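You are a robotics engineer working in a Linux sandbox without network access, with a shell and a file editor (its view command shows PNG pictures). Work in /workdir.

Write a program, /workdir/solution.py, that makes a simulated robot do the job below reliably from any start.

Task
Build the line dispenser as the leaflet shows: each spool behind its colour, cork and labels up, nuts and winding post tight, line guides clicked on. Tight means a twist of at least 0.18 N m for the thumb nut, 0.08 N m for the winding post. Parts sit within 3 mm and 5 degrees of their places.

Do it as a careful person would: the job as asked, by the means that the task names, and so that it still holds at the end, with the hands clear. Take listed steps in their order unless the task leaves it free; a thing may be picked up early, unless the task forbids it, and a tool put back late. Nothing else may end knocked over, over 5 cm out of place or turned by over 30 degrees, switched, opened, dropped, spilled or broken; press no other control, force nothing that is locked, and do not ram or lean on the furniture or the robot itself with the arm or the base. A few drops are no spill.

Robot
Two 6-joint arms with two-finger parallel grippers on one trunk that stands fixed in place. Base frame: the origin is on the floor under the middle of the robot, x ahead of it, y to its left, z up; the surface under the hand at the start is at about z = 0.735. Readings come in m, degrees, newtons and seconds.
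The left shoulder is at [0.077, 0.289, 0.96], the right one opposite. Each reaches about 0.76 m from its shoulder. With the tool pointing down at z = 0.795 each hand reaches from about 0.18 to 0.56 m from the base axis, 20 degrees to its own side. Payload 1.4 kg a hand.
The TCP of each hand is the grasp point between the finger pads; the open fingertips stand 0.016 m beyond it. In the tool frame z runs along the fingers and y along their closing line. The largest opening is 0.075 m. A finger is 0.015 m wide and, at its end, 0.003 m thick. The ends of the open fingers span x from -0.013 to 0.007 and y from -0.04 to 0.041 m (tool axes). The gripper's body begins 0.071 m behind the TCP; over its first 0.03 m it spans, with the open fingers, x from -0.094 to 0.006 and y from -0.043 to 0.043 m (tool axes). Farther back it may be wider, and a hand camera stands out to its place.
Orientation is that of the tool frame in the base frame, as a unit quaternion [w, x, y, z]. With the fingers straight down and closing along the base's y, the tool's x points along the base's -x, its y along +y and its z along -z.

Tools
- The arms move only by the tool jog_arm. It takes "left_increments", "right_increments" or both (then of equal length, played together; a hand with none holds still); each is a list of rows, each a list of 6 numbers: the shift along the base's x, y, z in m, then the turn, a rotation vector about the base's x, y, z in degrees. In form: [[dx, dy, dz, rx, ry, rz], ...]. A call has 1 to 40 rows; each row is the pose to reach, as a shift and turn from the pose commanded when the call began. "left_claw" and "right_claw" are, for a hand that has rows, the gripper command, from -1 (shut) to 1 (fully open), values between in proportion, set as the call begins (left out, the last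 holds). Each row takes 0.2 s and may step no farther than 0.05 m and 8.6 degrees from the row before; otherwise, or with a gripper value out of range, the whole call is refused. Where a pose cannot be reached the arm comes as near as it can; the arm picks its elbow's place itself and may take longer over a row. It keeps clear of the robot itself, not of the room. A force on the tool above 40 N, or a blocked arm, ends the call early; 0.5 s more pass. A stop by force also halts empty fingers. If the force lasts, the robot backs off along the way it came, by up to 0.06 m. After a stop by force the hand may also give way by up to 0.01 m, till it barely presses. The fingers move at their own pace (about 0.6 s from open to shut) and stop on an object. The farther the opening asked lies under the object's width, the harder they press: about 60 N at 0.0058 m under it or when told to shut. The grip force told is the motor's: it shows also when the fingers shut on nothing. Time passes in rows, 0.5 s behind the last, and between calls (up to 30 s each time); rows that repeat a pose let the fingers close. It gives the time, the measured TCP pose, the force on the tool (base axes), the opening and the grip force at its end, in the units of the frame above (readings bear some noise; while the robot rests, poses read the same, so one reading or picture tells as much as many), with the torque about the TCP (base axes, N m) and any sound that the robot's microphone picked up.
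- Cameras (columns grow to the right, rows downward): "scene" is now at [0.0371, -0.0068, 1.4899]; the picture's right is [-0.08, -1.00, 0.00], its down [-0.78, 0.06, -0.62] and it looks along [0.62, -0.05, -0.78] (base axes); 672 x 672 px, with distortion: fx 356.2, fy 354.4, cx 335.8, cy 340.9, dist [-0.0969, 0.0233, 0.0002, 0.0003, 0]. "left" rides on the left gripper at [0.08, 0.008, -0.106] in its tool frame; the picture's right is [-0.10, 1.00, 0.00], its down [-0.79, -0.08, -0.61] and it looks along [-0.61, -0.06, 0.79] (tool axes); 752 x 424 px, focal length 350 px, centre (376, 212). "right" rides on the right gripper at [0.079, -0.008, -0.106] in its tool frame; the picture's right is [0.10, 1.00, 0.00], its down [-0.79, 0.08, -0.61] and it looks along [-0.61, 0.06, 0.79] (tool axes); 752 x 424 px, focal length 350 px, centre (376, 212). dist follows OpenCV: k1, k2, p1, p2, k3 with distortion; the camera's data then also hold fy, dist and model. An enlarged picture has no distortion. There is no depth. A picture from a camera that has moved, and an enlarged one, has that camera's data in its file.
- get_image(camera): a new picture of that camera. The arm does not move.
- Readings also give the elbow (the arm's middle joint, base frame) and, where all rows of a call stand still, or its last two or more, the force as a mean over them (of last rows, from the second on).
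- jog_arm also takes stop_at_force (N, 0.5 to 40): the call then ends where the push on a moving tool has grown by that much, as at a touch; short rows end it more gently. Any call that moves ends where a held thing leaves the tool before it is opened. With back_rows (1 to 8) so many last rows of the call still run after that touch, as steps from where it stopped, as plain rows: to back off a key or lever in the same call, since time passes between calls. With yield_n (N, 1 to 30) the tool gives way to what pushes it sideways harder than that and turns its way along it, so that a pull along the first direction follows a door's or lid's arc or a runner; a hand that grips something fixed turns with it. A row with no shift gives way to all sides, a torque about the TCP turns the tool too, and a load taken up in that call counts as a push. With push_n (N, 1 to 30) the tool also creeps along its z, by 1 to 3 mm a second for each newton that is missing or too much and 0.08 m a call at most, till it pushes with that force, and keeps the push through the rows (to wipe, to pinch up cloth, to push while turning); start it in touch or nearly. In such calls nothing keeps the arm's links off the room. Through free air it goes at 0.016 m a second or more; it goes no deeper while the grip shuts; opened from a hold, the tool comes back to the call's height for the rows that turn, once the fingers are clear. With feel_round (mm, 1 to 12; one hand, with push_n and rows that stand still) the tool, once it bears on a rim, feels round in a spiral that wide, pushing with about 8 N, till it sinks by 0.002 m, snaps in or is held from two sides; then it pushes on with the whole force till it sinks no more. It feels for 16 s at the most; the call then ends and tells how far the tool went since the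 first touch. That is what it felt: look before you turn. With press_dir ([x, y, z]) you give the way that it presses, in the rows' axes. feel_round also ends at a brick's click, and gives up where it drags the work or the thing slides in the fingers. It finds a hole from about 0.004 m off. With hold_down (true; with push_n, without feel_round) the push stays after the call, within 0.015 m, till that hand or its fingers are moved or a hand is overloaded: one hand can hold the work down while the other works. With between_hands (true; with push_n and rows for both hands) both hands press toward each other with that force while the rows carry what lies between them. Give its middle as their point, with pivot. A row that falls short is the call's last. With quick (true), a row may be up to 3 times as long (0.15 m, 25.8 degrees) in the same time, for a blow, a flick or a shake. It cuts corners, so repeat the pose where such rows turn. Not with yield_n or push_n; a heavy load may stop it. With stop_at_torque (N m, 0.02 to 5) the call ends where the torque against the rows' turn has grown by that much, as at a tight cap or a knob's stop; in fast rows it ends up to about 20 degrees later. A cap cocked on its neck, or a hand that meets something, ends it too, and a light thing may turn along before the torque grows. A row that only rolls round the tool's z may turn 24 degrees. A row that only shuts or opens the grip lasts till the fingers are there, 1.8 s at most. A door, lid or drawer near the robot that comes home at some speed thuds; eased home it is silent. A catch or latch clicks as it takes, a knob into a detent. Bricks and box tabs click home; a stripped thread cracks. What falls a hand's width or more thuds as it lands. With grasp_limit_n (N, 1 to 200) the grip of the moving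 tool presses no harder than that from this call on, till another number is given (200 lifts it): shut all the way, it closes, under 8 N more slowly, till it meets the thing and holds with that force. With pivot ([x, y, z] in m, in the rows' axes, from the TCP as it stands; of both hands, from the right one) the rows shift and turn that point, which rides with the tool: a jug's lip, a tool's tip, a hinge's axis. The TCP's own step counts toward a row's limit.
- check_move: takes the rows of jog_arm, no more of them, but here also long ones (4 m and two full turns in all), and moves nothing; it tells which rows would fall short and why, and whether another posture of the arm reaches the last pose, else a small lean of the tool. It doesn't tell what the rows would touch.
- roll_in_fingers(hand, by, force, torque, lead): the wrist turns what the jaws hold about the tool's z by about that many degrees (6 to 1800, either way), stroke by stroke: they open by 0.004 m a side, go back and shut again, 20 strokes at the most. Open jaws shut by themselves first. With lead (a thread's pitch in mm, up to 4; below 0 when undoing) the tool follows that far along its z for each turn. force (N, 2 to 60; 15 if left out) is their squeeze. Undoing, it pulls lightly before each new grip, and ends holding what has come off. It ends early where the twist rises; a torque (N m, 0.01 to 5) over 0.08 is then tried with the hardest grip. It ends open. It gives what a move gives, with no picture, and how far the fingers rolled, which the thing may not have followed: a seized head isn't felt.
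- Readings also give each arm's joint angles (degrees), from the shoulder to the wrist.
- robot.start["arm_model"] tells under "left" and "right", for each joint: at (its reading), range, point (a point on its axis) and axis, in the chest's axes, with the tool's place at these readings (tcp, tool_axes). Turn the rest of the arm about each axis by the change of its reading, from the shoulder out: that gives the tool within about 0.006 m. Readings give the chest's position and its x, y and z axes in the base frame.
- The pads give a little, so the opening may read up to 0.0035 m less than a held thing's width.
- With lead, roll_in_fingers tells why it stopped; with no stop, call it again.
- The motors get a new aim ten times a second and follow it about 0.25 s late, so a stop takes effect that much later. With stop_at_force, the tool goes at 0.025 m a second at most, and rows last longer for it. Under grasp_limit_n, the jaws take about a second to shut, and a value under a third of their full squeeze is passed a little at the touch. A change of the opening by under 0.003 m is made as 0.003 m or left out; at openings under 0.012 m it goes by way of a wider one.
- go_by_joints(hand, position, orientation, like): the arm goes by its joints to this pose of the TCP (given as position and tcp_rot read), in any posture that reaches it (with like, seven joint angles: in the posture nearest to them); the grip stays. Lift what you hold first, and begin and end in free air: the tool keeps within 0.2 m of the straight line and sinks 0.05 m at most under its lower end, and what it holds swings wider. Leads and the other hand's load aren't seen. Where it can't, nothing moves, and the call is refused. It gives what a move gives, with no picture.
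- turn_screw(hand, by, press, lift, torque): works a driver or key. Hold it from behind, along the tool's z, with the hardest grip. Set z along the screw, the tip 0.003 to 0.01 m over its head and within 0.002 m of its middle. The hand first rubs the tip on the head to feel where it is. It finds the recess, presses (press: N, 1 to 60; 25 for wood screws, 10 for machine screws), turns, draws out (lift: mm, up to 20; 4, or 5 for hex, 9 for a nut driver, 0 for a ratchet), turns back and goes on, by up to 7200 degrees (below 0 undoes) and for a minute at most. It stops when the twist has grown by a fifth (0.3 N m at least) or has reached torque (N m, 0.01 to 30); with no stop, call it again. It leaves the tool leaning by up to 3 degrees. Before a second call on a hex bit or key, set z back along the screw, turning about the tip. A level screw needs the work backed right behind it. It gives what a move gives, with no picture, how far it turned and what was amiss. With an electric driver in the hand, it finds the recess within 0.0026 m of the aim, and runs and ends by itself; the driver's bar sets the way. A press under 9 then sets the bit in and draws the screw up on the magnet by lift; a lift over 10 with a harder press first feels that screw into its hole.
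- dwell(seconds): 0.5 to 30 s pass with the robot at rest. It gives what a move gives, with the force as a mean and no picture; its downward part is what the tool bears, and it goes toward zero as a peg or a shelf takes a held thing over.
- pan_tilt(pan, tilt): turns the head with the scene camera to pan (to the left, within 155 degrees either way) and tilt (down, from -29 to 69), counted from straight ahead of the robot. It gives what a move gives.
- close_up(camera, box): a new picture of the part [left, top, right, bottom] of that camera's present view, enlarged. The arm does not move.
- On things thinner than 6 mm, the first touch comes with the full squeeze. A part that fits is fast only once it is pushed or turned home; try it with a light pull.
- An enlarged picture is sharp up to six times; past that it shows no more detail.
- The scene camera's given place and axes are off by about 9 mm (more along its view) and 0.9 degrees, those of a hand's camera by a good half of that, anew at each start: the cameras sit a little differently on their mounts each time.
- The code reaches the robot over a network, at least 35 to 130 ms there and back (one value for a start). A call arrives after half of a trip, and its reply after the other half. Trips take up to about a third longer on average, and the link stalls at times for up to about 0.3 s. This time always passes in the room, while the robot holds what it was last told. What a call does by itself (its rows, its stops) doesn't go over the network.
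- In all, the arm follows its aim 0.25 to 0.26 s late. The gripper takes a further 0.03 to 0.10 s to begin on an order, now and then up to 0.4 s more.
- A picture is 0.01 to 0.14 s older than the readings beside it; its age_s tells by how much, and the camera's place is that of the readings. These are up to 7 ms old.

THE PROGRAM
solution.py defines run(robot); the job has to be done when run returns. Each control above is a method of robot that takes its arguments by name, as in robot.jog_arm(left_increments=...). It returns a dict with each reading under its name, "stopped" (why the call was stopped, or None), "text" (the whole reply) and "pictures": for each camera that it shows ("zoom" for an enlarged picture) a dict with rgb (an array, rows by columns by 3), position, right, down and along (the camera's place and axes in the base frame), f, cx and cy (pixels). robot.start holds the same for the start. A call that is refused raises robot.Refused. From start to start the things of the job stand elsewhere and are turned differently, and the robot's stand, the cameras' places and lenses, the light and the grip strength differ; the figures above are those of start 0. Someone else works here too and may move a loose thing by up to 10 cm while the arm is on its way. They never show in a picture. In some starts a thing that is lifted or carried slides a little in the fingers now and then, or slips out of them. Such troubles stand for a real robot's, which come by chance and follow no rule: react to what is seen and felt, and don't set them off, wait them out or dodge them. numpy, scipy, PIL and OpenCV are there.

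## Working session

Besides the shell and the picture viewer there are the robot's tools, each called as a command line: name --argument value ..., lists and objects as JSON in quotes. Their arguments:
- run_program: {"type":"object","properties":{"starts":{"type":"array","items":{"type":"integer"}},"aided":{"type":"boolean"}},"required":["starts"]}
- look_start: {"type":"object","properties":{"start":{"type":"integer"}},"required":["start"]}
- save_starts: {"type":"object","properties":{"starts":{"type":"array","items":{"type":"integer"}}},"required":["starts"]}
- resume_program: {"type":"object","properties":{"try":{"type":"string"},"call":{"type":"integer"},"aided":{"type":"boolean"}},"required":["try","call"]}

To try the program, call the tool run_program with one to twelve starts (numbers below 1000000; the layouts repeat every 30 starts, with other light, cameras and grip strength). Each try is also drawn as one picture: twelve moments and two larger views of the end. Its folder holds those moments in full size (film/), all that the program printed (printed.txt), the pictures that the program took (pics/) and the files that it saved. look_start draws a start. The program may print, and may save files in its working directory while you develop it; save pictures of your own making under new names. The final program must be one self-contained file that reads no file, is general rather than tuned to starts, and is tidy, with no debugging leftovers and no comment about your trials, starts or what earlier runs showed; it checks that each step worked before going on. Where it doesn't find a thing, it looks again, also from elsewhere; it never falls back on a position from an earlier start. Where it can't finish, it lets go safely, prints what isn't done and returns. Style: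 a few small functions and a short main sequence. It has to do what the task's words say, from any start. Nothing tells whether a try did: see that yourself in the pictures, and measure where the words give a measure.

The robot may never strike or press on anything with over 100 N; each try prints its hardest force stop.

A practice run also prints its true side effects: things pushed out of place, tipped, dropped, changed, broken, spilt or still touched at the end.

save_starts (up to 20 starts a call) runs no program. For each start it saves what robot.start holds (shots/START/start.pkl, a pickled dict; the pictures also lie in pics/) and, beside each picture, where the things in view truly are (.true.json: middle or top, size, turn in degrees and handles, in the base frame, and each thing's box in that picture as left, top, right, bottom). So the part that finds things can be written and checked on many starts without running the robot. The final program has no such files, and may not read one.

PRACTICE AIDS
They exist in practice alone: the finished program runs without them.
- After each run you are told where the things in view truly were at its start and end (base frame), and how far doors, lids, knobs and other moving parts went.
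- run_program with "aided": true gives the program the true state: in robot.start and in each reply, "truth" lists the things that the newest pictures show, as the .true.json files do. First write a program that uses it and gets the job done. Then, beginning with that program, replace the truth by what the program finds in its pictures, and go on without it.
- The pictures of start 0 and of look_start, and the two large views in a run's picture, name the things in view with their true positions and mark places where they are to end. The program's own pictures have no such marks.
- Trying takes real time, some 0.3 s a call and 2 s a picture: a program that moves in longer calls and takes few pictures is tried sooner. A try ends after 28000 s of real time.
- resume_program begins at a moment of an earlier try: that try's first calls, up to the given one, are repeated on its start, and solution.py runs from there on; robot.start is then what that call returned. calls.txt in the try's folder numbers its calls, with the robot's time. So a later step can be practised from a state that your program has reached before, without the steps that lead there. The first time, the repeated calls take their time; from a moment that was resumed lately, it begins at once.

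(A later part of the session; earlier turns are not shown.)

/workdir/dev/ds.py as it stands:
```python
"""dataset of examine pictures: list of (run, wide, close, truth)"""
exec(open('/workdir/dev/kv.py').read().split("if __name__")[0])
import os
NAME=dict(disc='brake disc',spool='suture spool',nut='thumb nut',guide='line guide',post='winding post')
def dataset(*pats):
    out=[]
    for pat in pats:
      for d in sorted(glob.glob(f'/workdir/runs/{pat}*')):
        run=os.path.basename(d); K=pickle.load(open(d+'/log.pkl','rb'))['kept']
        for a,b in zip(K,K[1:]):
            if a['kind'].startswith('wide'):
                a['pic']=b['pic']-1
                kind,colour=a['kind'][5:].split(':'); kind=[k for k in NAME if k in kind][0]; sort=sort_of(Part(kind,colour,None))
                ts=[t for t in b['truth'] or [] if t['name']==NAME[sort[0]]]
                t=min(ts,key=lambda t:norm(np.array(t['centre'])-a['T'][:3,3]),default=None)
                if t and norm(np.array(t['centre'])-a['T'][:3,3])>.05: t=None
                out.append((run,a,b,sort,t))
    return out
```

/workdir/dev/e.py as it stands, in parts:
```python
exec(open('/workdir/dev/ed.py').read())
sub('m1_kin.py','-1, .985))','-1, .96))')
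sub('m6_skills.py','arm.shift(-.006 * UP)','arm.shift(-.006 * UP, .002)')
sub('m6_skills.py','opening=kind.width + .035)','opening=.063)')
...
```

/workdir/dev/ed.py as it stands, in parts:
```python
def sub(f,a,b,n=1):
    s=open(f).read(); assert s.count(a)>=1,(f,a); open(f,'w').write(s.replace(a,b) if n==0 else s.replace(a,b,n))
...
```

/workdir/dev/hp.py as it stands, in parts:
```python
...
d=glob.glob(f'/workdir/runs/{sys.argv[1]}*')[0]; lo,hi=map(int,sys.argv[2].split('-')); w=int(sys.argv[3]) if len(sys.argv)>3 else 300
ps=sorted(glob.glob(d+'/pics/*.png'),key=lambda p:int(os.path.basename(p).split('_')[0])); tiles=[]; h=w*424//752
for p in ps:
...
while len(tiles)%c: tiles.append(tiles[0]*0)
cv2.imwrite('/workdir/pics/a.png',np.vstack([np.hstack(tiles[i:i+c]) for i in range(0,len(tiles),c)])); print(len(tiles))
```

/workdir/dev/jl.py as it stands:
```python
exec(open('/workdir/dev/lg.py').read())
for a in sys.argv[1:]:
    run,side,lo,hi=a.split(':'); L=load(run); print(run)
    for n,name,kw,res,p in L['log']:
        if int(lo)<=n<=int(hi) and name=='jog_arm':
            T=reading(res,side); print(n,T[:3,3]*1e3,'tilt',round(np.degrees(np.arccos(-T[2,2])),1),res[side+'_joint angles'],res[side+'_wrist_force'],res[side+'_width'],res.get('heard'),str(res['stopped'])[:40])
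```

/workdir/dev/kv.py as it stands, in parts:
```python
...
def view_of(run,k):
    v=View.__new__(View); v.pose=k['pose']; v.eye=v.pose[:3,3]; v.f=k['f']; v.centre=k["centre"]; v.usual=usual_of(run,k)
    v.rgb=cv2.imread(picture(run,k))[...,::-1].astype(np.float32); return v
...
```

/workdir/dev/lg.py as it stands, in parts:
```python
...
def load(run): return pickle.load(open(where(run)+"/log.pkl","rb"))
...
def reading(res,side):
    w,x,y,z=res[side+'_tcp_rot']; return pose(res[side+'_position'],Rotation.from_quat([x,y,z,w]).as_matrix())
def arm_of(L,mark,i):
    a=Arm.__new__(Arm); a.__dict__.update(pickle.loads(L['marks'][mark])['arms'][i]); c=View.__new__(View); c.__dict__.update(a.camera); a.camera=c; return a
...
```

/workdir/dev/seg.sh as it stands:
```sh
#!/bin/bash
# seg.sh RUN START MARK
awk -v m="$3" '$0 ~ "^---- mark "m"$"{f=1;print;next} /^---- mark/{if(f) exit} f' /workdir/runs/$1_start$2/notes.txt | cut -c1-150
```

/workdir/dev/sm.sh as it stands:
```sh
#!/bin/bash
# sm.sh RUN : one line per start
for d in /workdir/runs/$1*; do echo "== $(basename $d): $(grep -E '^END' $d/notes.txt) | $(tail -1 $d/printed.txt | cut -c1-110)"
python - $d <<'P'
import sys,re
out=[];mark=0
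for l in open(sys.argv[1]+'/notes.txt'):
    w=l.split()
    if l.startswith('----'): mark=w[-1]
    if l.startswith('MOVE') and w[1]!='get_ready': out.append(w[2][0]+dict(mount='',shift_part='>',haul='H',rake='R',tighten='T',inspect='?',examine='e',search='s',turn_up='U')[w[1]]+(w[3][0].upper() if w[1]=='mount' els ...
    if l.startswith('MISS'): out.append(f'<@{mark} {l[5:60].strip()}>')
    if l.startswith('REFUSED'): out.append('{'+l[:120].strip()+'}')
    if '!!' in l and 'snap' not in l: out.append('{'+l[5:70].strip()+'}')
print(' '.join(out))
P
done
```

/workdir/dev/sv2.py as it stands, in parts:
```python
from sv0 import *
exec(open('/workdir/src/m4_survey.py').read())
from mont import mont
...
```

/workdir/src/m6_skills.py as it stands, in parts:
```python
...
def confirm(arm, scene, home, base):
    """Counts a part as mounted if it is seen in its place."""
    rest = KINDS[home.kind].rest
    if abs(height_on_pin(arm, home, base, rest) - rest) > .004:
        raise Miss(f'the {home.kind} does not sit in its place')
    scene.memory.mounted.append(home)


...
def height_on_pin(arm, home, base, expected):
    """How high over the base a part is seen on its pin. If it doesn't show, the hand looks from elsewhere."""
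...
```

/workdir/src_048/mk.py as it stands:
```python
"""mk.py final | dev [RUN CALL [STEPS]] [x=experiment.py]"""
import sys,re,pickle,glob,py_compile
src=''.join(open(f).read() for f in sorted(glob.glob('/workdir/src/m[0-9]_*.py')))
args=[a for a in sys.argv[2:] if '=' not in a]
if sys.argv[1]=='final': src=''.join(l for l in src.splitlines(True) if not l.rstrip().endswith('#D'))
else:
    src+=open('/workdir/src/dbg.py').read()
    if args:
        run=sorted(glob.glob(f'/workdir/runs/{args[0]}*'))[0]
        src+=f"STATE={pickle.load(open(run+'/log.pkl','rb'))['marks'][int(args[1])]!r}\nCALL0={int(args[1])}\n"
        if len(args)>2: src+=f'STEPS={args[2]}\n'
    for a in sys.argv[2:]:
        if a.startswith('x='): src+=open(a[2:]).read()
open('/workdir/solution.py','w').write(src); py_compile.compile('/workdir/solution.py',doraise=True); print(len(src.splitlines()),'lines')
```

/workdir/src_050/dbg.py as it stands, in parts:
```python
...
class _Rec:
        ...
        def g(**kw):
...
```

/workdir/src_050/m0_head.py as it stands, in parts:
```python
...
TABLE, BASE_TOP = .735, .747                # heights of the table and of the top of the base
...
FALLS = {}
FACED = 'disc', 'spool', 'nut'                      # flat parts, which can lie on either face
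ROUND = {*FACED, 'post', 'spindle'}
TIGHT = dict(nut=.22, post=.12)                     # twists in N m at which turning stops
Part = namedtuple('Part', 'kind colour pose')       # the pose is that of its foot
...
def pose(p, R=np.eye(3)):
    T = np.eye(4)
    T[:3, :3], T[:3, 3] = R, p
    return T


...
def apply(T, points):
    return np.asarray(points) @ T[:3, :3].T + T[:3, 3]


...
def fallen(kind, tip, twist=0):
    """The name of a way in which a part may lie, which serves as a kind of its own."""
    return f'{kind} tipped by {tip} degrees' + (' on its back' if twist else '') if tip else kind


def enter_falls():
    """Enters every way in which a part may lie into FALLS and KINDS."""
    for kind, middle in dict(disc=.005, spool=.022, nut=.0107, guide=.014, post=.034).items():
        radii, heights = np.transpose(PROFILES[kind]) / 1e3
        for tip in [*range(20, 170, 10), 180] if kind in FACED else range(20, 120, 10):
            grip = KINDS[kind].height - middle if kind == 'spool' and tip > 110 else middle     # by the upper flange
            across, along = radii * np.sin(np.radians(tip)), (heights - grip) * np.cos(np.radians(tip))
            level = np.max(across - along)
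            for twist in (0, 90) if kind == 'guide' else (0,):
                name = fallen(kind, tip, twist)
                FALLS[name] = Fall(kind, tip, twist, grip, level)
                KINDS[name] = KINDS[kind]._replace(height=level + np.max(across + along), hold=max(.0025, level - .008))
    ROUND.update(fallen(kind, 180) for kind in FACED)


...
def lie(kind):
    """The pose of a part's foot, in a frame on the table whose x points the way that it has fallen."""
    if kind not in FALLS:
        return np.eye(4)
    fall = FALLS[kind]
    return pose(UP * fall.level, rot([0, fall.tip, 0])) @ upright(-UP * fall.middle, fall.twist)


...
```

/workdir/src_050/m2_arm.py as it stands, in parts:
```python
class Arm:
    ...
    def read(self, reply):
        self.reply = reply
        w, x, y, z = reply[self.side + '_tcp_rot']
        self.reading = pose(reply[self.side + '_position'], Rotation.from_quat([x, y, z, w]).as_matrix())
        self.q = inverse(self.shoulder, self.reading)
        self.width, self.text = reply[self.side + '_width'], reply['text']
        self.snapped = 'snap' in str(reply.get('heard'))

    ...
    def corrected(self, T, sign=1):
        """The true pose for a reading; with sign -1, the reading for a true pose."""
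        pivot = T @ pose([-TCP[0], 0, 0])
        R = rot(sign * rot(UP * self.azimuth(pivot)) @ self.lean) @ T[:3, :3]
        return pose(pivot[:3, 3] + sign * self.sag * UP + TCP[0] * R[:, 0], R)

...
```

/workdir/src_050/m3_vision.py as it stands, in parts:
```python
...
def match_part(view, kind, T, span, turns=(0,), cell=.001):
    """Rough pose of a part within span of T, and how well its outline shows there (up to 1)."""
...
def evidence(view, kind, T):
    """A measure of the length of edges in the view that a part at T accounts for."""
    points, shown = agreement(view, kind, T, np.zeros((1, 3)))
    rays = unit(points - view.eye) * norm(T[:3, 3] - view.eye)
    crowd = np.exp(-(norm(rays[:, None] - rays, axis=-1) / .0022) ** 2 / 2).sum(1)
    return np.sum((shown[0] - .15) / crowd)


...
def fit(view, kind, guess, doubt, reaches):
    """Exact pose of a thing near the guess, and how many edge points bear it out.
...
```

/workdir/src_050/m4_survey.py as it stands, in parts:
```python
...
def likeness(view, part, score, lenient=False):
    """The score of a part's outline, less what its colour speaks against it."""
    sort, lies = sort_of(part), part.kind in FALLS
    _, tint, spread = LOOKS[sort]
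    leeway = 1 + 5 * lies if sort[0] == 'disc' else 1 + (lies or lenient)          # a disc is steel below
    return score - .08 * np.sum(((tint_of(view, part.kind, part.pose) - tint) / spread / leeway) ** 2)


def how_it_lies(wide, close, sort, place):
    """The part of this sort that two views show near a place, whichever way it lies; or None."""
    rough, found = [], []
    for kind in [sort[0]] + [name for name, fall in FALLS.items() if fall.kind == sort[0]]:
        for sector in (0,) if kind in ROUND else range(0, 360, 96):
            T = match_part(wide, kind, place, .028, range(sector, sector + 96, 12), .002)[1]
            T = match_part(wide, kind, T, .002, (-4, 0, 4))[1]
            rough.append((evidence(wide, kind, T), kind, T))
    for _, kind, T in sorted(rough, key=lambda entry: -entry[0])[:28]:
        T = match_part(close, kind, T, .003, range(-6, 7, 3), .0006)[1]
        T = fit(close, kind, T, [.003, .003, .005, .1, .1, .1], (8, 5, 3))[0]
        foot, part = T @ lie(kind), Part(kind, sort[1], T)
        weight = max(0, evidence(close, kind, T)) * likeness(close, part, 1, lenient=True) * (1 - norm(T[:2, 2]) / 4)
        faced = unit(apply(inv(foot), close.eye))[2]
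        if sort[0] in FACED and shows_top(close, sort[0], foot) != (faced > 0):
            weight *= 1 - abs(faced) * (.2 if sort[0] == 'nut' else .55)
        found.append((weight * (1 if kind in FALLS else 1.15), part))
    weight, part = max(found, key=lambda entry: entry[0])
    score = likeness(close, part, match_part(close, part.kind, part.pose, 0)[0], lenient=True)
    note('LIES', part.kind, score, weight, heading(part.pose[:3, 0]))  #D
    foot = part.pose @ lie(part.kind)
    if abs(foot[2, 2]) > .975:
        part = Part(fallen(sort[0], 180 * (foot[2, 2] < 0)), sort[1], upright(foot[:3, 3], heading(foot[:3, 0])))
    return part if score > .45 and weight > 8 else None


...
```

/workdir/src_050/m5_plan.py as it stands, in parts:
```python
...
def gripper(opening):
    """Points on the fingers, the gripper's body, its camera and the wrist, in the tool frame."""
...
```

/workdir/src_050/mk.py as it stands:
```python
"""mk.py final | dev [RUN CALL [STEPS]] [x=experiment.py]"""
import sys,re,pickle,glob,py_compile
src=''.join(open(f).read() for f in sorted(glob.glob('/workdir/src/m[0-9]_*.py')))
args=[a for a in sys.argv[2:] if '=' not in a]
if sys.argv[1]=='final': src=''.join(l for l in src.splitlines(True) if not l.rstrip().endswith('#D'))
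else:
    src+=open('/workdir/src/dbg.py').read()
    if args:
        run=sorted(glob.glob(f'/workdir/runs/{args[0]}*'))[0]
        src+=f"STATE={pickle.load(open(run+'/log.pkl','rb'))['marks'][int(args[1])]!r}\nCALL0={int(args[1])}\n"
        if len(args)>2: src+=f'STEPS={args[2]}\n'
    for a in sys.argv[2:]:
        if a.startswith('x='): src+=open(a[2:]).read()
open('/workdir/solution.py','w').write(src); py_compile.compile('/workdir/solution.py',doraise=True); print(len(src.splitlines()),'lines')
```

```bash
cd /workdir; dev/sm.sh 050_start452; awk '/^---- mark/{m=$3} /^MOVE/{print m, $0}' runs/050_start452/notes.txt | cut -c1-130 | sed -n 12,40p; cat dev/lg.py
```

```text
== 050_start452: END t=2229.3 call=1255 pics=304 | The line dispenser is built.
l>d lHs lHs lD lD l>d lD lS {240 stopped in row 1 (left hand): it sank and bears again, or is} l>s lS lS rN lTn rep lep lep rep r>n lN lTn r>n lN <@699 the nut does not sit in its place> l?n lTn r>g lG {906 stopped in row 1 (left hand): it sank and bears again, or is} r>g lG l>g lG rUp rep rep rep rep rep rep rep rep lep r>p lP {1169 stopped in row 1 (left hand): it sank and bears again, or is} <@1136 the post does not sit in its place> l?p lTp
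275 MOVE mount left spool yellow [488. 257.] -6 tilt 0 spool yellow [-12.  28.] 177
304 MOVE mount left spool brown [473. 359.] 8 tilt 0 spool brown [68. 28.] -173
333 MOVE mount right nut  [ 557. -189.] 13 tilt 15 nut blue [-92.  28.] -67
367 MOVE tighten left nut blue [-92.  28.] 0
476 MOVE examine right post  [ 547.79 -188.49] 0
483 MOVE examine left post  [321.84 734.27] 0
490 MOVE examine left post  [297.82 700.36] 0
497 MOVE examine right post  [ 468. -170.] 0
504 MOVE shift_part right nut  [ 579. -127.] -2 tilt 26 to [380. -60.]
527 MOVE mount left nut  [382. -63.] 17 tilt 0 nut yellow [-12.  28.] -144
564 MOVE tighten left nut yellow [-12.  28.] 0
673 MOVE shift_part right nut  [610. -63.] 43 tilt 37 to [380. -60.]
699 MOVE mount left nut  [378. -60.] 16 tilt 0 nut brown [68. 28.] -134
739 MOVE inspect left nut brown [68. 28.] 0
748 MOVE tighten left nut brown [68. 28.] 0
857 MOVE shift_part right guide  [ 485.63 -118.63] -110 tilt 0 to [380. -60.]
882 MOVE mount left guide  [380.37 -58.63] -140 tilt 5 guide blue [-92.  -24.1] 180
914 MOVE shift_part right guide  [504. -74.] 55 tilt 10 to [380. -60.]
939 MOVE mount left guide  [380.5  -62.87] -140 tilt 5 guide yellow [-12.  -24.1] 180
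966 MOVE shift_part left guide  [526. -30.] -105 tilt 26 to [380. -60.]
994 MOVE mount left guide  [381.5  -63.13] -55 tilt 0 guide brown [ 68.  -24.1] 180
1024 MOVE turn_up right post tipped by 20 degrees  [ 462.66 -182.75] 28 tilt 0 to [ 400. -260.]
1051 MOVE examine right post  [ 404. -243.] 0
1058 MOVE examine right post  [ 466.43 -171.1 ] 0
1065 MOVE examine right post  [ 581.07 -124.49] 0
1072 MOVE examine right post  [609.75 -60.75] 0
1079 MOVE examine right post  [ 483.35 -120.59] 0
1086 MOVE examine right post  [526.61 -25.6 ] 0
1093 MOVE examine right post  [504.34 -73.46] 0
import pickle,numpy as np,glob,sys
np.set_printoptions(precision=2,suppress=True,linewidth=200)
exec(''.join(l for f in sorted(glob.glob('/workdir/src/m[0-9]_*.py')) for l in open(f) if not l.rstrip().endswith('#D')))
def load(run): return pickle.load(open(where(run)+"/log.pkl","rb"))
def where(run): return f"/workdir/runs/{run}" if glob.glob(f"/workdir/runs/{run}") else sorted(glob.glob(f"/workdir/runs/{run}*"))[0]
def reading(res,side):
    w,x,y,z=res[side+'_tcp_rot']; return pose(res[side+'_position'],Rotation.from_quat([x,y,z,w]).as_matrix())
def arm_of(L,mark,i):
    a=Arm.__new__(Arm); a.__dict__.update(pickle.loads(L['marks'][mark])['arms'][i]); c=View.__new__(View); c.__dict__.update(a.camera); a.camera=c; return a
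def _old():
    a=Arm.__new__(Arm); a.__dict__.update(pickle.loads(L['marks'][mark])['arms'][i]); return a
```

```bash
cd /workdir; dev/seg.sh 050 452 333; python dev/jl.py 050_start452:right:333:352; cat > dev/g452.py <<'E'
exec(open('/workdir/dev/lg.py').read())
L=load('050_start452'); a=arm_of(L,367,1)
post=Part('post','',pose([.469,-.175,TABLE+.003]))
for n,name,kw,res,p in L['log']:
    if 336<=n<=352 and name=='jog_arm':
        T=a.corrected(reading(res,'right')); pts=apply(T,gripper(.048))
        d=pts-post.pose[:3,3]; g=np.maximum(norm(d[:,:2],axis=1)-.01,d[:,2]-.062); i=g.argmin()
        print(n,T[:3,3]*1e3,round(g.min()*1e3,1),gripper(.048)[i]*1e3)
E
python dev/g452.py; ls runs/050_start452/pics | grep png | sed -n 88,112p | tr '\n' ' '
```

```text
---- mark 333
SCENE -0.44 [369. 174.] 116.0 7 of 7 offset [-7.01 -3.51 -0.  ] t=536.1 call=336 pics=100
MOVE mount right nut  [ 557. -189.] 13 tilt 15 nut blue [-92.  28.] -67
nut score 0.84 97 moved [-2.06 -8.33  1.65] [ 0.27  0.07 -0.19]
nut score 0.87 85 moved [-2.36  1.67  3.05] [ 0.52 -0.22 -0.01]
  off [ 0.24 -2.56 -7.11] [-0.36  0.69 -0.2 ]
nut score 0.86 82 moved [-0.18  0.05 -0.28] [ 0.61 -0.13  0.  ]
  off [-0.75 -0.49  0.58] [-0.08  0.02  0.06]
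  creep [-0.75 -0.49 26.58]
  creep [ 1.07 -0.49  2.19]
  creep [ 0.76 -0.09  1.78]
  creep [ 1.07 -0.29  1.79]
shut 0.0269 [-1.09 -0.47 -1.04]
base 127 [376.5  169.38] 109.64 lean [-0.03 -3.59] sag -0.81
nut score 0.72 81 moved [-0.57  0.17 -0.  ] [ 0.81  0.21 -0.04]
held [ 3.3   0.54 23.53] w 0.0269 
base 170 [372.68 169.25] 110.35 lean [-0.51 -3.57] sag -0.36
  off [ 2.36 -0.53 -0.36] [-0.25 -0.15 -0.74]
base 172 [373.84 167.94] 110.89 lean [-1.   -3.29] sag 0.91
  off [-1.78  0.45  1.69] [-0.62 -0.2  -0.27]
base 171 [373.92 167.86] 111.02 lean [-1.11 -3.15] sag 1.27
  off [ 0.12 -0.01  0.35] [-0.09  0.08 -0.14]
lined 
  press 3 h 44.83 xy [-0.31  0.1 ]
base 185 [374.42 167.58] 110.98 lean [-1.25 -3.07] sag 1.07
nut score 0.87 81 moved [0.65 0.49 0.03] [ 0.05 -0.28 -0.  ]
sits [ 0.22 -0.78  7.03] 
050_start452
334 [ 260.6 -392.1  947.1] tilt 3.8 [-24.5, 2.5, 0.0, 110.4, 70.9, 90.2, 0.0] [-1.1, 0.2, 0.2] 0.0751 None None
338 [ 522.4 -195.8  853.2] tilt 10.8 [12.6, 49.9, 0.0, 61.3, 58.0, 89.6, -0.5] [-7.3, -0.3, 0.5] 0.0479 None None
340 [ 545.2 -195.2  828.4] tilt 10.9 [12.1, 57.8, 0.0, 52.2, 59.0, 89.6, -0.5] [-6.8, -1.8, -0.7] 0.0479 None None
341 [ 548.3 -199.2  778.4] tilt 10.5 [11.7, 62.1, 0.0, 55.6, 51.8, 90.1, -0.6] [-2.4, -1.5, 0.9] 0.0479 None None
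343 [ 547.1 -197.1  785.8] tilt 11.2 [12.0, 60.4, 0.0, 57.3, 51.1, 89.9, -0.5] [0.1, 0.0, 1.4] 0.0479 None None
345 [ 548.9 -197.1  761.4] tilt 11.4 [11.9, 62.7, 0.0, 58.5, 47.5, 89.8, -0.5] [-0.6, -0.1, 2.0] 0.0479 None None
346 [ 548.6 -196.7  761. ] tilt 11.3 [12.0, 62.7, 0.0, 58.5, 47.5, 89.9, -0.5] [0.3, -0.2, 1.6] 0.0479 None None
347 [ 548.9 -196.9  761. ] tilt 11.4 [11.9, 62.7, 0.0, 58.5, 47.4, 89.9, -0.5] [1.7, 1.0, 1.1] 0.0479 None None
348 [ 548.8 -196.6  760.6] tilt 11.4 [12.0, 62.7, 0.0, 58.6, 47.3, 89.9, -0.5] [-0.1, -0.5, 0.9] 0.0479 None None
349 [ 548.7 -196.9  760.5] tilt 11.4 [11.9, 62.7, 0.0, 58.6, 47.3, 89.9, -0.4] [1.3, 0.9, 3.0] 0.0269 None None
350 [ 547.2 -197.9  783.9] tilt 10.8 [11.8, 60.9, 0.0, 56.7, 51.5, 89.9, -0.5] [-0.3, 0.2, -2.1] 0.0269 None None
351 [376.4  72.  832.6] tilt 8.8 [49.5, 58.0, 0.0, 51.1, 62.1, 89.5, -0.6] [-0.3, -0.8, -1.7] 0.0269 None None
338 [ 522.94 -195.89  851.98] 35.2 [ 7. 27. 16.]
340 [ 545.74 -195.29  827.18] 48.6 [  7.   38.5 -24.5]
341 [ 548.82 -199.3   777.18] 26.9 [ 84.72  30.   -72.39]
343 [ 547.65 -197.2   784.59] 33.2 [ 84.72  30.   -72.39]
345 [ 549.46 -197.2   760.19] 17.5 [ 84.72  30.   -72.39]
346 [ 549.16 -196.8   759.79] 17.5 [ 84.72  30.   -72.39]
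347 [ 549.46 -197.    759.79] 17.4 [ 75.14  30.   -79.61]
348 [ 549.36 -196.7   759.39] 17.0 [ 75.14  30.   -79.61]
349 [ 549.26 -197.    759.29] 16.9 [ 75.14  30.   -79.61]
350 [ 547.74 -198.    782.68] 31.9 [ 84.72  30.   -72.39]
351 [376.81  72.21 831.36] 190.5 [ 106.39  -30.   -101.14]
1174_right.png 1175_zoom.png 1177_zoom.png 1178_zoom.png 1181_left.png 1182_zoom.png 1185_zoom.png 1186_zoom.png 1189_right.png 1192_zoom.png 1207_zoom.png 1208_zoom.png 1211_left.png 1214_zoom.png 1216_zoom.png 1221_left.png 1222_zoom.png 1224_left.png 1226_left.png 1233_zoom.png 1235_left.png 1246_left.png 1247_zoom.png 1252_zoom.png 1253_zoom.png 
```

```bash
cd /workdir; dev/seg.sh 050 452 497; dev/seg.sh 050 452 1024; python - <<'E'
import glob,cv2,numpy as np,os
d='/workdir/runs/050_start452/pics/'
ps=sorted(glob.glob(d+'*.png'),key=lambda p:int(os.path.basename(p).split('_')[0]))
sel=[p for p in ps if int(os.path.basename(p).split('_')[0]) in list(range(334,341))+list(range(368,372))+list(range(498,505))+list(range(1028,1040))]
print([os.path.basename(p) for p in sel])
E
```

```text
---- mark 497
SCENE -0.44 [363. 174.] 116.0 5 of 6 offset [-12.75  -4.14  -0.  ] t=845.3 call=500 pics=133
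MOVE examine right post  [ 468. -170.] 0
LIES post tipped by 20 degrees 0.54 12.7 28.11
EXAMINED post tipped by 20 degrees 
---- mark 1024
SCENE -0.44 [366. 171.] 116.0 1 of 1 offset [-11.36  -6.27  -0.  ] t=1829.0 call=1027 pics=235
MOVE turn_up right post tipped by 20 degrees  [ 462.66 -182.75] 28 tilt 0 to [ 400. -260.]
post tipped by 20 degrees score 0.57 104 moved [-5.56 -5.37  7.12] [-0.31  0.3   7.16]
post tipped by 20 degrees score 0.43 94 moved [ 5.52  5.12 -6.35] [ 0.18 -0.1  11.27]
  off [-4.94 -5.45  6.82] [ 0.18 -0.16 -0.2 ]
post tipped by 20 degrees score 0.53 94 moved [ 5.77  5.83 -1.21] [ 0.68 -0.7  10.98]
  off [-5.82 -5.58  0.91] [ 0.03  0.02 -0.1 ]
post tipped by 20 degrees score 0.51 91 moved [0.39 1.25 0.57] [ 0.85 -0.91 11.15]
  off [-0.01 -1.32  0.03] [-0.03 -0.12 -0.1 ]
  creep [-0.01 -1.32 50.28]
  creep [-0.32  0.08 -0.72]
  creep [-0.32  0.08 -0.72]
  creep [-0.32  0.08 -0.72]
shut 0.0122 [0.46 0.42 1.12]
down [ 403.72 -252.42  729.31] 
['334_left.png', '336_left.png', '1031_left.png', '1032_zoom.png', '1034_zoom.png', '1035_zoom.png', '1038_left.png']
```

```bash
cd /workdir; ls runs/050_start452/ ; ls -d runs/*452*; wc -l runs/050_start452/calls.txt; grep -nE "get_image|close_up" runs/050_start452/calls.txt | sed -n 95,140p | tr '\n' ';'; ls runs/050_start452/pics | grep png | sort -n | sed -n 95,140p | tr '\n' ' '
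```

```text
calls.txt
film
film.png
log.pkl
notes.txt
pics
printed.txt
solution.py
runs/049_start452
runs/050_start452
1255 runs/050_start452/calls.txt
321:321 517.7 s get_image;323:323 520.8 s get_image;332:332 531.5 s get_image;333:333 531.7 s close_up;335:335 536.2 s close_up;336:336 536.4 s close_up;339:339 544.5 s get_image;342:342 549.1 s close_up;344:344 552.5 s close_up;352:352 565.6 s get_image;353:353 565.8 s close_up;355:355 568.7 s get_image;357:357 571.9 s get_image;359:359 575.2 s get_image;366:366 583.5 s get_image;367:367 583.8 s close_up;369:369 588.9 s close_up;370:370 589.0 s close_up;373:373 599.3 s get_image;376:376 605.9 s get_image;406:406 669.7 s get_image;435:435 731.7 s get_image;465:465 789.4 s get_image;475:475 802.9 s get_image;476:476 803.1 s close_up;478:478 807.9 s close_up;479:479 808.1 s close_up;482:482 815.5 s get_image;483:483 815.6 s close_up;485:485 821.2 s close_up;486:486 821.4 s close_up;489:489 828.0 s get_image;490:490 828.2 s close_up;492:492 833.1 s close_up;493:493 833.3 s close_up;496:496 840.0 s get_image;497:497 840.1 s close_up;499:499 845.4 s close_up;500:500 845.6 s close_up;503:503 855.0 s get_image;504:504 855.1 s close_up;506:506 861.9 s close_up;507:507 862.0 s close_up;510:510 870.7 s get_image;513:513 875.4 s close_up;515:515 878.7 s close_up;356_zoom.png 361_left.png 362_zoom.png 364_left.png 366_left.png 376_left.png 377_zoom.png 379_zoom.png 380_zoom.png 383_right.png 386_zoom.png 388_zoom.png 397_right.png 398_zoom.png 400_right.png 402_right.png 404_right.png 411_right.png 412_zoom.png 415_zoom.png 416_zoom.png 419_left.png 422_left.png 454_left.png 485_left.png 516_left.png 527_left.png 528_zoom.png 530_zoom.png 531_zoom.png 534_right.png 535_zoom.png 537_zoom.png 538_zoom.png 541_left.png 542_zoom.png 544_zoom.png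 545_zoom.png 548_left.png 549_zoom.png 552_zoom.png 553_zoom.png 556_right.png 557_zoom.png 559_zoom.png 560_zoom.png 
```

```bash
cd /workdir; cat > dev/bycall.py <<'E'
import glob,sys,cv2,numpy as np,os
d='/workdir/runs/'+sys.argv[1]; calls=[int(l.split()[0]) for l in open(d+'/calls.txt') if 'get_image' in l or 'close_up' in l]
ps=[p for p in sorted(glob.glob(d+'/pics/*.png'),key=lambda p:int(os.path.basename(p).split('_')[0])) if not os.path.basename(p).startswith('000')]
print(len(calls),len(ps)); calls=calls[len(calls)-len(ps):]
want=[]
for a in sys.argv[2].split(','):
    lo,_,hi=a.partition('-'); want+=range(int(lo),int(hi or lo)+1)
w=int(sys.argv[3]) if len(sys.argv)>3 else 450; h=w*3//4; tiles=[]
for n,p in zip(calls,ps):
    if n in want:
        im=cv2.imread(p); s=min(h/im.shape[0],w/im.shape[1]); im=cv2.resize(im,None,fx=s,fy=s,interpolation=cv2.INTER_AREA); t=np.zeros((h,w,3),np.uint8); t[:im.shape[0],:im.shape[1]]=im[:h,:w]
        cv2.putText(t,str(n),(3,18),0,.6,(0,0,255),2); tiles.append(t)
c=min(len(tiles),1800//w)
while len(tiles)%c: tiles.append(tiles[0]*0)
cv2.imwrite('/workdir/pics/a.png',np.vstack([np.hstack(tiles[i:i+c]) for i in range(0,len(tiles),c)]))
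E
python dev/bycall.py 050_start452 336,339,370,503,504,1027,1030 600
```

```text
304 304
```

View /workdir/pics/a.png

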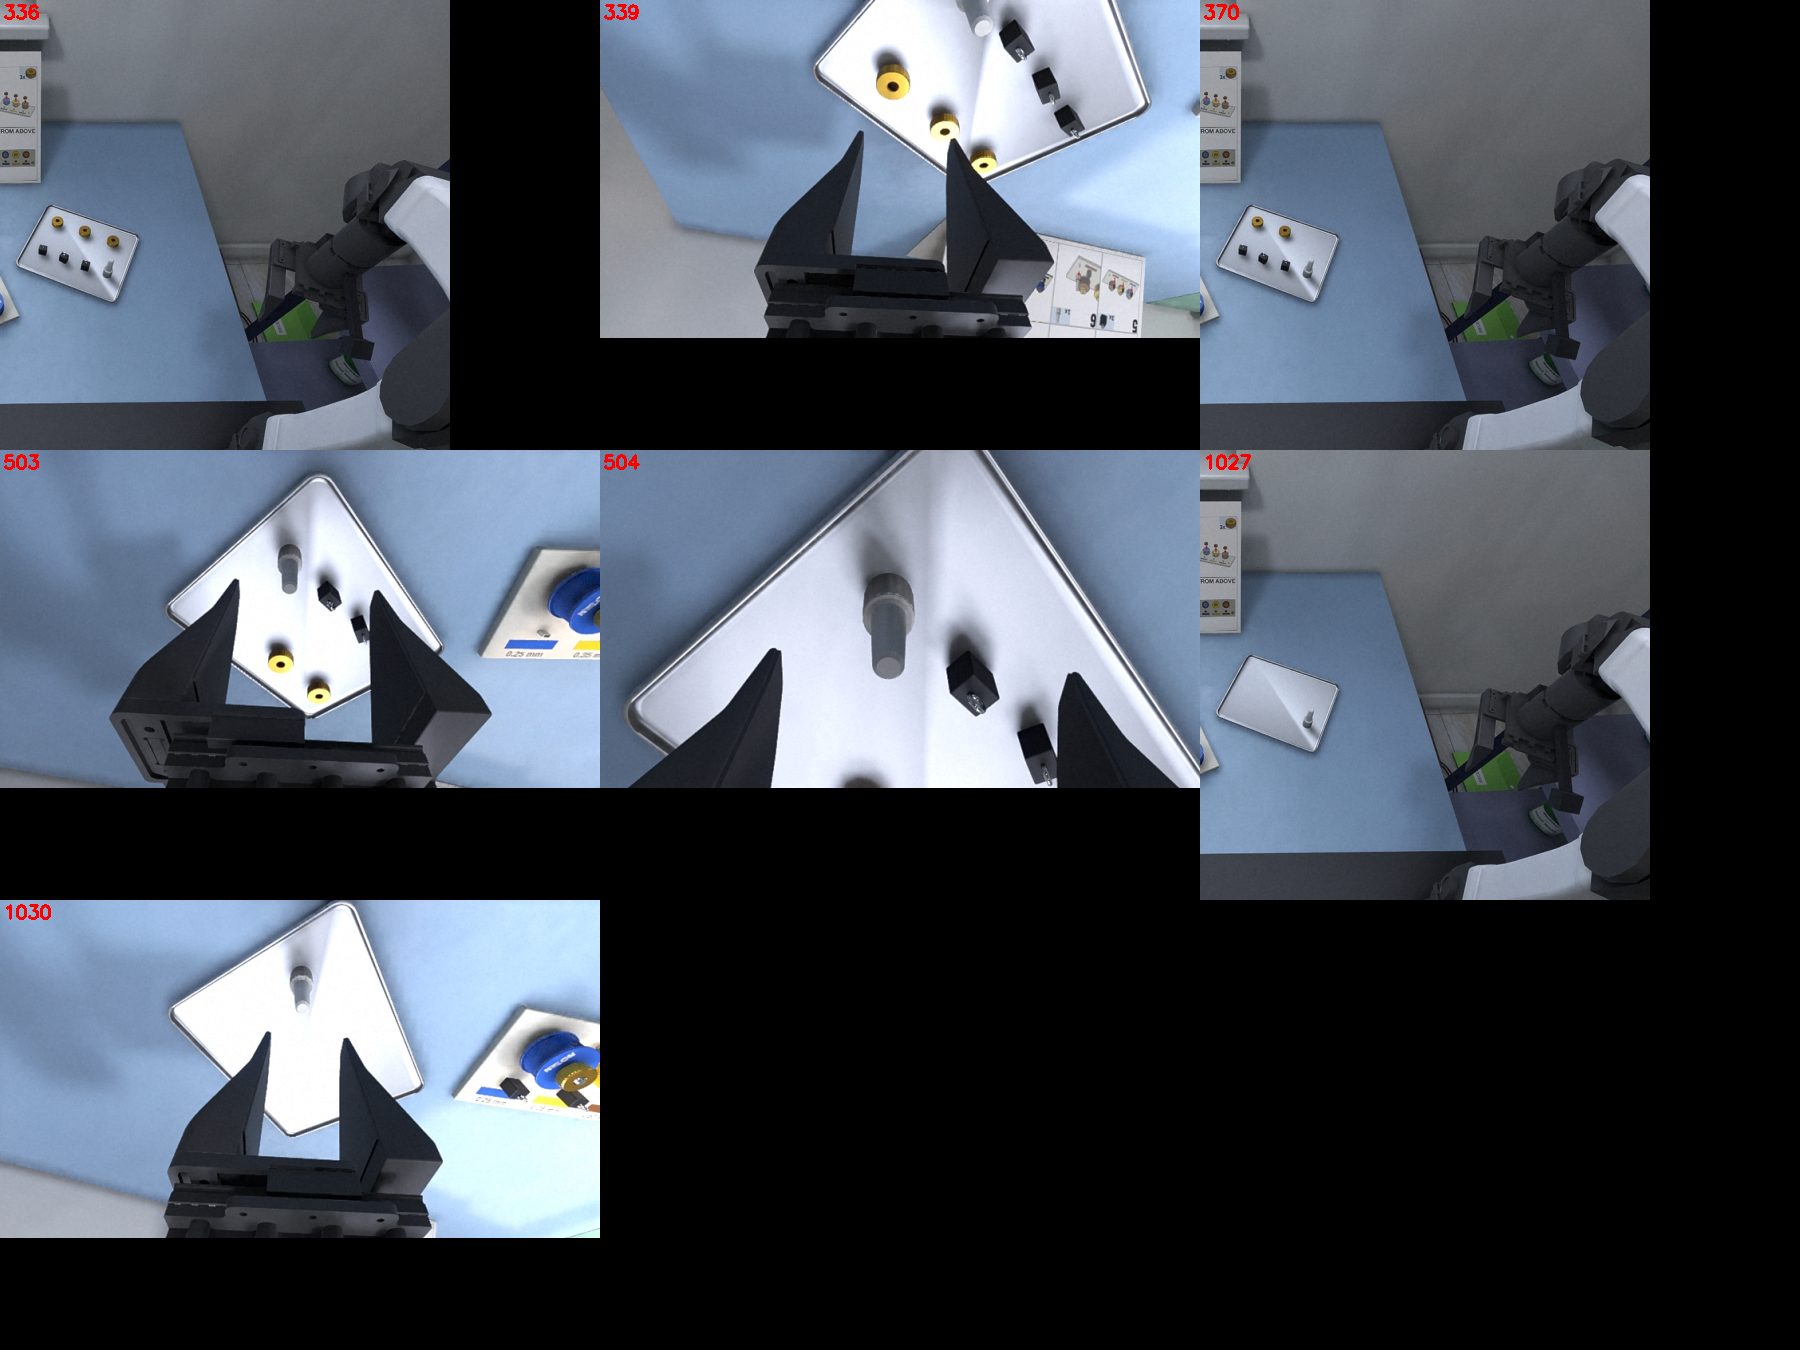

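```bash
cd /workdir; ls dev | tr '\n' ' '; grep -l "how_it_lies" dev/*.py; grep -h "^LIES\|^EXAMINED" runs/04[0-9]*/notes.txt runs/05*/notes.txt | grep -A1 "^LIES post" | grep -v "^--" | paste - - | cut -c1-170 | sort | uniq | head -80
```

```text
F.pkl act.py arm.py at.py ba1.py ba2.py base0.py base1.py bf.py bycall.py c038.pkl c039a.pkl c039b.pkl c1.py c1_nut,disc,spool,guide,post.pkl c2.py c3.py c4.py c5.py c6.py cache.py cal.py ch.py chk049.py cl.py ds.py e.py e1.py e10.py e11.py e12.py e13.py e14.py e15.py e16.py e17.py e18.py e19.py e2.py e20.py e21.py e3.py e4.py e5.py e6.py e7.py e8.py e9.py ed.py ends.py ends2.py ex.py ex2.py ex3.py f1.py f2.py f3.py falls.py fm.py g1.py g452.py gcal.py hg.py hl.py hp.py ht.py jd.pkl je.py jl.py k1.py k2.py kin.py kv.py lagv.py ld.py lg.py load.py mem.py mk.sh mont.py ne1.py ne2.py pcal.py pf.py pl.py pl2.py pl3.py pla.sh plate.pkl pnp.py r1.py rec.py rf.py ring.py rings.py seg.sh sm.sh st1.py st10.py st2.py st3.py st4.py st5.py st6.py st7.py st8.py st9.py surv.py sv0.py sv1.py sv2.py t.py t1.py t10.py t2.py t3.py t4.py t5.py t6.py t7.py t8.py t9.py tr.py tu.py tune.py util.py v.py vis1.py vis2.py zz.pkl dev/c5.py
dev/cache.py
dev/ex.py
dev/mem.py
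LIES post 0.58 10.8 -0.27	EXAMINED post 
LIES post 0.59 10.1 -0.24	EXAMINED post T [0.329, -0.293, 0.766] tilt 0
LIES post 0.62 10.77 -0.15	EXAMINED post 
LIES post tipped by 100 degrees 0.28 4.35 -162.42	EXAMINED None T [0.38, -0.125, 0.751] tilt 112
LIES post tipped by 100 degrees 0.29 5.21 154.32	EXAMINED None 
LIES post tipped by 100 degrees 0.69 18.06 96.46	EXAMINED post tipped by 100 degrees T [0.346, -0.136, 0.744] tilt 97
LIES post tipped by 100 degrees 0.71 17.87 96.37	EXAMINED post tipped by 100 degrees T [0.346, -0.136, 0.744] tilt 97
LIES post tipped by 100 degrees 0.71 18.79 64.31	EXAMINED post tipped by 100 degrees T [0.303, -0.217, 0.744] tilt 97
LIES post tipped by 100 degrees 0.72 17.98 -48.68	EXAMINED post tipped by 100 degrees T [0.319, -0.322, 0.744] tilt 97
LIES post tipped by 100 degrees 0.72 18.8 59.6	EXAMINED post tipped by 100 degrees T [0.317, -0.223, 0.744] tilt 97
LIES post tipped by 100 degrees 0.73 17.78 -22.48	EXAMINED post tipped by 100 degrees T [0.306, -0.304, 0.744] tilt 97
LIES post tipped by 100 degrees 0.73 18.85 64.17	EXAMINED post tipped by 100 degrees T [0.303, -0.217, 0.744] tilt 97
LIES post tipped by 100 degrees 0.75 18.47 -22.25	EXAMINED post tipped by 100 degrees T [0.306, -0.304, 0.744] tilt 97
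LIES post tipped by 100 degrees 0.75 18.87 96.38	EXAMINED post tipped by 100 degrees T [0.346, -0.136, 0.744] tilt 97
LIES post tipped by 100 degrees 0.75 19.13 59.18	EXAMINED post tipped by 100 degrees T [0.317, -0.223, 0.744] tilt 97
LIES post tipped by 110 degrees 0.15 4.5 167.02	EXAMINED None 
LIES post tipped by 110 degrees 0.25 5.41 -116.72	EXAMINED None 
LIES post tipped by 110 degrees 0.7 16.54 96.41	EXAMINED post tipped by 110 degrees T [0.38, -0.125, 0.751] tilt 112
LIES post tipped by 110 degrees 0.71 17.61 95.62	EXAMINED post tipped by 110 degrees T [0.38, -0.125, 0.751] tilt 112
LIES post tipped by 110 degrees 0.73 18.53 95.17	EXAMINED post tipped by 110 degrees T [0.38, -0.125, 0.751] tilt 112
LIES post tipped by 20 degrees 0.14 0.0068 -162.52	EXAMINED None T [0.38, -0.125, 0.751] tilt 112
LIES post tipped by 20 degrees 0.32 7.05 -158.61	EXAMINED None 
LIES post tipped by 20 degrees 0.54 12.7 28.11	EXAMINED post tipped by 20 degrees 
LIES post tipped by 30 degrees 0.4 7.66 -6.91	EXAMINED None T [0.306, -0.304, 0.744] tilt 97
LIES post tipped by 40 degrees 0.26 3.09 28.64	EXAMINED None T [0.306, -0.304, 0.744] tilt 97
LIES post tipped by 50 degrees 0.32 7.07 -4.91	EXAMINED None T [0.306, -0.304, 0.744] tilt 97
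LIES post tipped by 60 degrees 0.22 4.9 90.96	EXAMINED None 
LIES post tipped by 60 degrees 0.39 8.33 -71.32	EXAMINED None 
LIES post tipped by 70 degrees 0.2 5.22 -10.47	EXAMINED None 
LIES post tipped by 70 degrees 0.21 4.93 -41.06	EXAMINED None 
LIES post tipped by 70 degrees 0.3 4.8 15.31	EXAMINED None T [0.306, -0.304, 0.744] tilt 97
LIES post tipped by 90 degrees 0.24 3.06 -120.17	EXAMINED None 
LIES post tipped by 90 degrees 0.31 7.69 -19.06	EXAMINED None 
LIES post tipped by 90 degrees 0.32 6.52 17.61	EXAMINED None T [0.306, -0.304, 0.744] tilt 97
LIES post tipped by 90 degrees 0.37 6.36 96.33	EXAMINED None T [0.306, -0.304, 0.744] tilt 97
LIES post tipped by 90 degrees 0.72 18.55 64.39	EXAMINED post tipped by 90 degrees T [0.303, -0.217, 0.744] tilt 97
LIES post tipped by 90 degrees 0.74 18.71 59.71	EXAMINED post tipped by 90 degrees T [0.317, -0.223, 0.744] tilt 97
```

```bash
cd /workdir; cat dev/ex.py | head -50
```

```text
"""ex.py RUN lo hi [n] : close examine pictures"""
exec(open('/workdir/dev/ds.py').read())
ims=[]; lo,hi=int(sys.argv[2]),int(sys.argv[3])
for run,a,b,sort,t in dataset(sys.argv[1]):
    if run==sys.argv[1] and lo<=a['call']<=hi and len(ims)<int(sys.argv[4]):
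        v=view_of(run,b); w=view_of(run,a); p=how_it_lies(w,v,sort,pose(a['T'][:3,3]))
        im=overlay(v,[(p.kind,p.pose,(0,255,0))] if p else [])
        cv2.putText(im,f"{a['call']} {p and p.kind[:20]} T{t and t['tilt']}",(5,25),0,.8,(0,255,255),2); ims.append(im)
sheet(ims,3,500)
```

```bash
cd /workdir; cat dev/ds.py; cat > dev/p20.py <<'E'
exec(open('/workdir/dev/ds.py').read())
L=load('050_start452'); K=L['kept']
for a,b in zip(K,K[1:]):
    if a['kind'].startswith('wide post') and 500<=a['call']<=505:
        v=view_of('050_start452',b); w=view_of('050_start452',a); place=pose(a['T'][:3,3]); sort=('post','')
        for kind in ['post']+[fallen('post',t) for t in (20,30,40)]:
            best=[]
            for sector in (0,) if kind in ROUND else range(0,360,96):
                T = match_part(w, kind, place, .028, range(sector, sector + 96, 12), .002)[1]
                T = match_part(w, kind, T, .002, (-4, 0, 4))[1]; e0=evidence(w,kind,T)
                T = match_part(v, kind, T, .003, range(-6, 7, 3), .0006)[1]
                T = fit(v, kind, T, [.003, .003, .005, .1, .1, .1], (8, 5, 3))[0]
                part=Part(kind,'',T)
                print(kind,round(e0,1),round(evidence(v,kind,T),1),round(likeness(v,part,1,lenient=True),2),round(match_part(v,kind,T,0)[0],2),T[:3,3]*1e3,'tilt',round(np.degrees(np.arccos((T@lie(kind))[2,2]))))
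E
python dev/p20.py
```

```text
"""dataset of examine pictures: list of (run, wide, close, truth)"""
exec(open('/workdir/dev/kv.py').read().split("if __name__")[0])
import os
NAME=dict(disc='brake disc',spool='suture spool',nut='thumb nut',guide='line guide',post='winding post')
def dataset(*pats):
    out=[]
    for pat in pats:
      for d in sorted(glob.glob(f'/workdir/runs/{pat}*')):
        run=os.path.basename(d); K=pickle.load(open(d+'/log.pkl','rb'))['kept']
        for a,b in zip(K,K[1:]):
            if a['kind'].startswith('wide'):
                a['pic']=b['pic']-1
                kind,colour=a['kind'][5:].split(':'); kind=[k for k in NAME if k in kind][0]; sort=sort_of(Part(kind,colour,None))
                ts=[t for t in b['truth'] or [] if t['name']==NAME[sort[0]]]
                t=min(ts,key=lambda t:norm(np.array(t['centre'])-a['T'][:3,3]),default=None)
                if t and norm(np.array(t['centre'])-a['T'][:3,3])>.05: t=None
                out.append((run,a,b,sort,t))
    return out
post 1.7 -1.5 0.99 0.11 [ 460.32 -193.96  729.86] tilt 2
post tipped by 20 degrees 4.7 3.4 0.99 0.27 [ 471.8  -147.49  732.06] tilt 21
post tipped by 20 degrees 4.9 -1.4 0.94 0.08 [ 483.84 -187.44  736.35] tilt 20
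post tipped by 20 degrees 4.5 -1.4 0.94 0.08 [ 484.69 -187.42  734.44] tilt 20
post tipped by 20 degrees 3.8 3.5 0.86 0.29 [ 481.99 -141.26  735.7 ] tilt 19
post tipped by 30 degrees 4.8 2.3 0.99 0.24 [ 471.36 -147.17  732.36] tilt 33
post tipped by 30 degrees 4.9 -0.2 0.95 0.1 [ 483.59 -180.76  732.19] tilt 29
post tipped by 30 degrees 4.4 -1.4 0.94 0.06 [ 484.23 -187.71  734.01] tilt 32
post tipped by 30 degrees 3.9 2.1 0.87 0.23 [ 483.36 -140.56  733.87] tilt 27
post tipped by 40 degrees 4.9 0.5 0.99 0.17 [ 473.97 -146.6   732.21] tilt 41
post tipped by 40 degrees 5.4 -2.3 0.94 0.04 [ 482.   -184.46  733.41] tilt 40
post tipped by 40 degrees 3.6 -2.3 0.94 0.04 [ 485.58 -187.    739.26] tilt 40
post tipped by 40 degrees 4.1 2.3 0.86 0.22 [ 488.72 -138.62  732.18] tilt 36
```

```bash
cd /workdir; sed -i "s/        v=view_of('050_start452',b);/        a['pic']=b['pic']-1; v=view_of('050_start452',b);/" dev/p20.py; python dev/p20.py
```

```text
post 9.4 9.2 0.95 0.63 [ 465.81 -181.79  743.22] tilt 3
post tipped by 20 degrees 14.6 13.1 0.98 0.56 [ 462.66 -182.75  736.14] tilt 19
post tipped by 20 degrees 4.5 2.4 0.98 0.32 [ 450.33 -191.73  734.77] tilt 20
post tipped by 20 degrees 7.8 7.1 0.87 0.58 [ 465.82 -149.71  737.6 ] tilt 21
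post tipped by 20 degrees 11.1 11.4 0.97 0.58 [ 469.51 -180.23  737.69] tilt 19
post tipped by 30 degrees 13.1 11.5 0.97 0.53 [ 469.13 -179.52  733.73] tilt 30
post tipped by 30 degrees 1.0 -0.5 0.99 0.13 [ 465.58 -146.07  732.55] tilt 30
post tipped by 30 degrees 3.6 4.1 0.9 0.41 [ 464.38 -148.69  732.44] tilt 27
post tipped by 30 degrees 10.3 10.3 0.97 0.52 [ 469.89 -180.08  737.62] tilt 29
post tipped by 40 degrees 13.2 10.7 0.97 0.49 [ 470.38 -178.83  736.41] tilt 39
post tipped by 40 degrees 2.5 0.0 0.99 0.15 [ 441.43 -191.37  734.13] tilt 40
post tipped by 40 degrees 6.0 4.7 0.95 0.34 [ 462.83 -183.28  734.7 ] tilt 41
post tipped by 40 degrees 8.6 10.0 0.97 0.49 [ 471.57 -179.21  738.57] tilt 38
```

```bash
cd /workdir; cat > dev/p21.py <<'E'
exec(open('/workdir/dev/ds.py').read())
import multiprocessing as mp
D=[d for d in dataset('04','050') if d[3][0] in ('post',)] if 0 else []
for pat in ['041','042','043','044','045','046','047','048','050']:
    try: D+=[d for d in dataset(pat) if d[3][0]=='post']
    except Exception as e: print(pat,e)
def one(i):
    run,a,b,sort,t=D[i]; v=view_of(run,b); w=view_of(run,a); p=how_it_lies(w,v,sort,pose(a['T'][:3,3]))
    return run,a['call'],p and p.kind,t and t['tilt']
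with mp.Pool(8) as P:
    for r in P.map(one,range(len(D))): print(*r)
E
python dev/p21.py > /tmp/before.txt; cd src; python - <<'E'
exec(open('/workdir/dev/ed.py').read())
sub('m0_head.py',"""        for tip in [*range(20, 170, 10), 180] if kind in FACED else range(20, 120, 10):""","""        for tip in [*range(20, 170, 10), 180] if kind in FACED else range(10 if kind == 'post' else 20, 120, 10):""")
E
cd ..; python dev/p21.py > /tmp/after.txt; wc -l /tmp/after.txt; diff /tmp/before.txt /tmp/after.txt; grep -v None /tmp/after.txt | head -50
```

```text
37 /tmp/after.txt
041_start375 1703 post tipped by 110 degrees 112
041_start375 1710 post tipped by 110 degrees 112
041_start375 1724 post tipped by 110 degrees 112
041_start375 1744 post tipped by 100 degrees 97
041_start375 1751 post tipped by 100 degrees 97
041_start375 1758 post tipped by 100 degrees 97
041_start375 1788 post tipped by 100 degrees 97
041_start375 1795 post tipped by 90 degrees 97
041_start375 1802 post tipped by 100 degrees 97
041_start375 1832 post tipped by 100 degrees 97
041_start375 1879 post tipped by 100 degrees 97
041_start375 1900 post tipped by 100 degrees 97
041_start375 1930 post tipped by 100 degrees 97
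041_start375 1937 post tipped by 90 degrees 97
041_start375 1944 post tipped by 100 degrees 97
041_start375 1975 post 0
```

```bash
cd /workdir; head -8 /tmp/after.txt; tail -14 /tmp/after.txt
```

```text
041_start375 1696 None None
041_start375 1703 post tipped by 110 degrees 112
041_start375 1710 post tipped by 110 degrees 112
041_start375 1717 None None
041_start375 1724 post tipped by 110 degrees 112
041_start375 1744 post tipped by 100 degrees 97
041_start375 1751 post tipped by 100 degrees 97
041_start375 1758 post tipped by 100 degrees 97
041_start375 1975 post 0
050_start452 483 None None
050_start452 490 None None
050_start452 497 None None
050_start452 504 post tipped by 20 degrees None
050_start452 1058 post None
050_start452 1065 None None
050_start452 1072 None None
050_start452 1079 None None
050_start452 1086 None None
050_start452 1093 None None
050_start452 1100 None None
050_start452 1107 post None
050_start452 1114 None None
```

```bash
cd /workdir/src; cp ../src_050/m0_head.py .; python - <<'E'
exec(open('/workdir/dev/ed.py').read())
sub('m4_survey.py',"""        found.append((weight * (1 if kind in FALLS else 1.15), part))""","""        found.append((weight * (1 if kind in FALLS else 1.7 if kind == 'post' else 1.15), part))      # most stand""")
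E
cd ..; python dev/p21.py > /tmp/after.txt; diff /tmp/before.txt /tmp/after.txt; grep -n "most stand" src/m4_survey.py | awk '{print length($0)}'
```

```text
28c28
< 050_start452 504 post tipped by 20 degrees None
---
> 050_start452 504 post None
117
```

```bash
cd /workdir/src; python - <<'E'
exec(open('/workdir/dev/ed.py').read())
sub('m6_skills.py',"""    if abs(height_on_pin(arm, home, base, rest) - rest) > .004:""","""    if abs(height_on_pin(arm, home, base, rest) - rest) > (.006 if home.kind in TIGHT else .004):""")
E
python mk.py dev
```

```text
1879 lines
```

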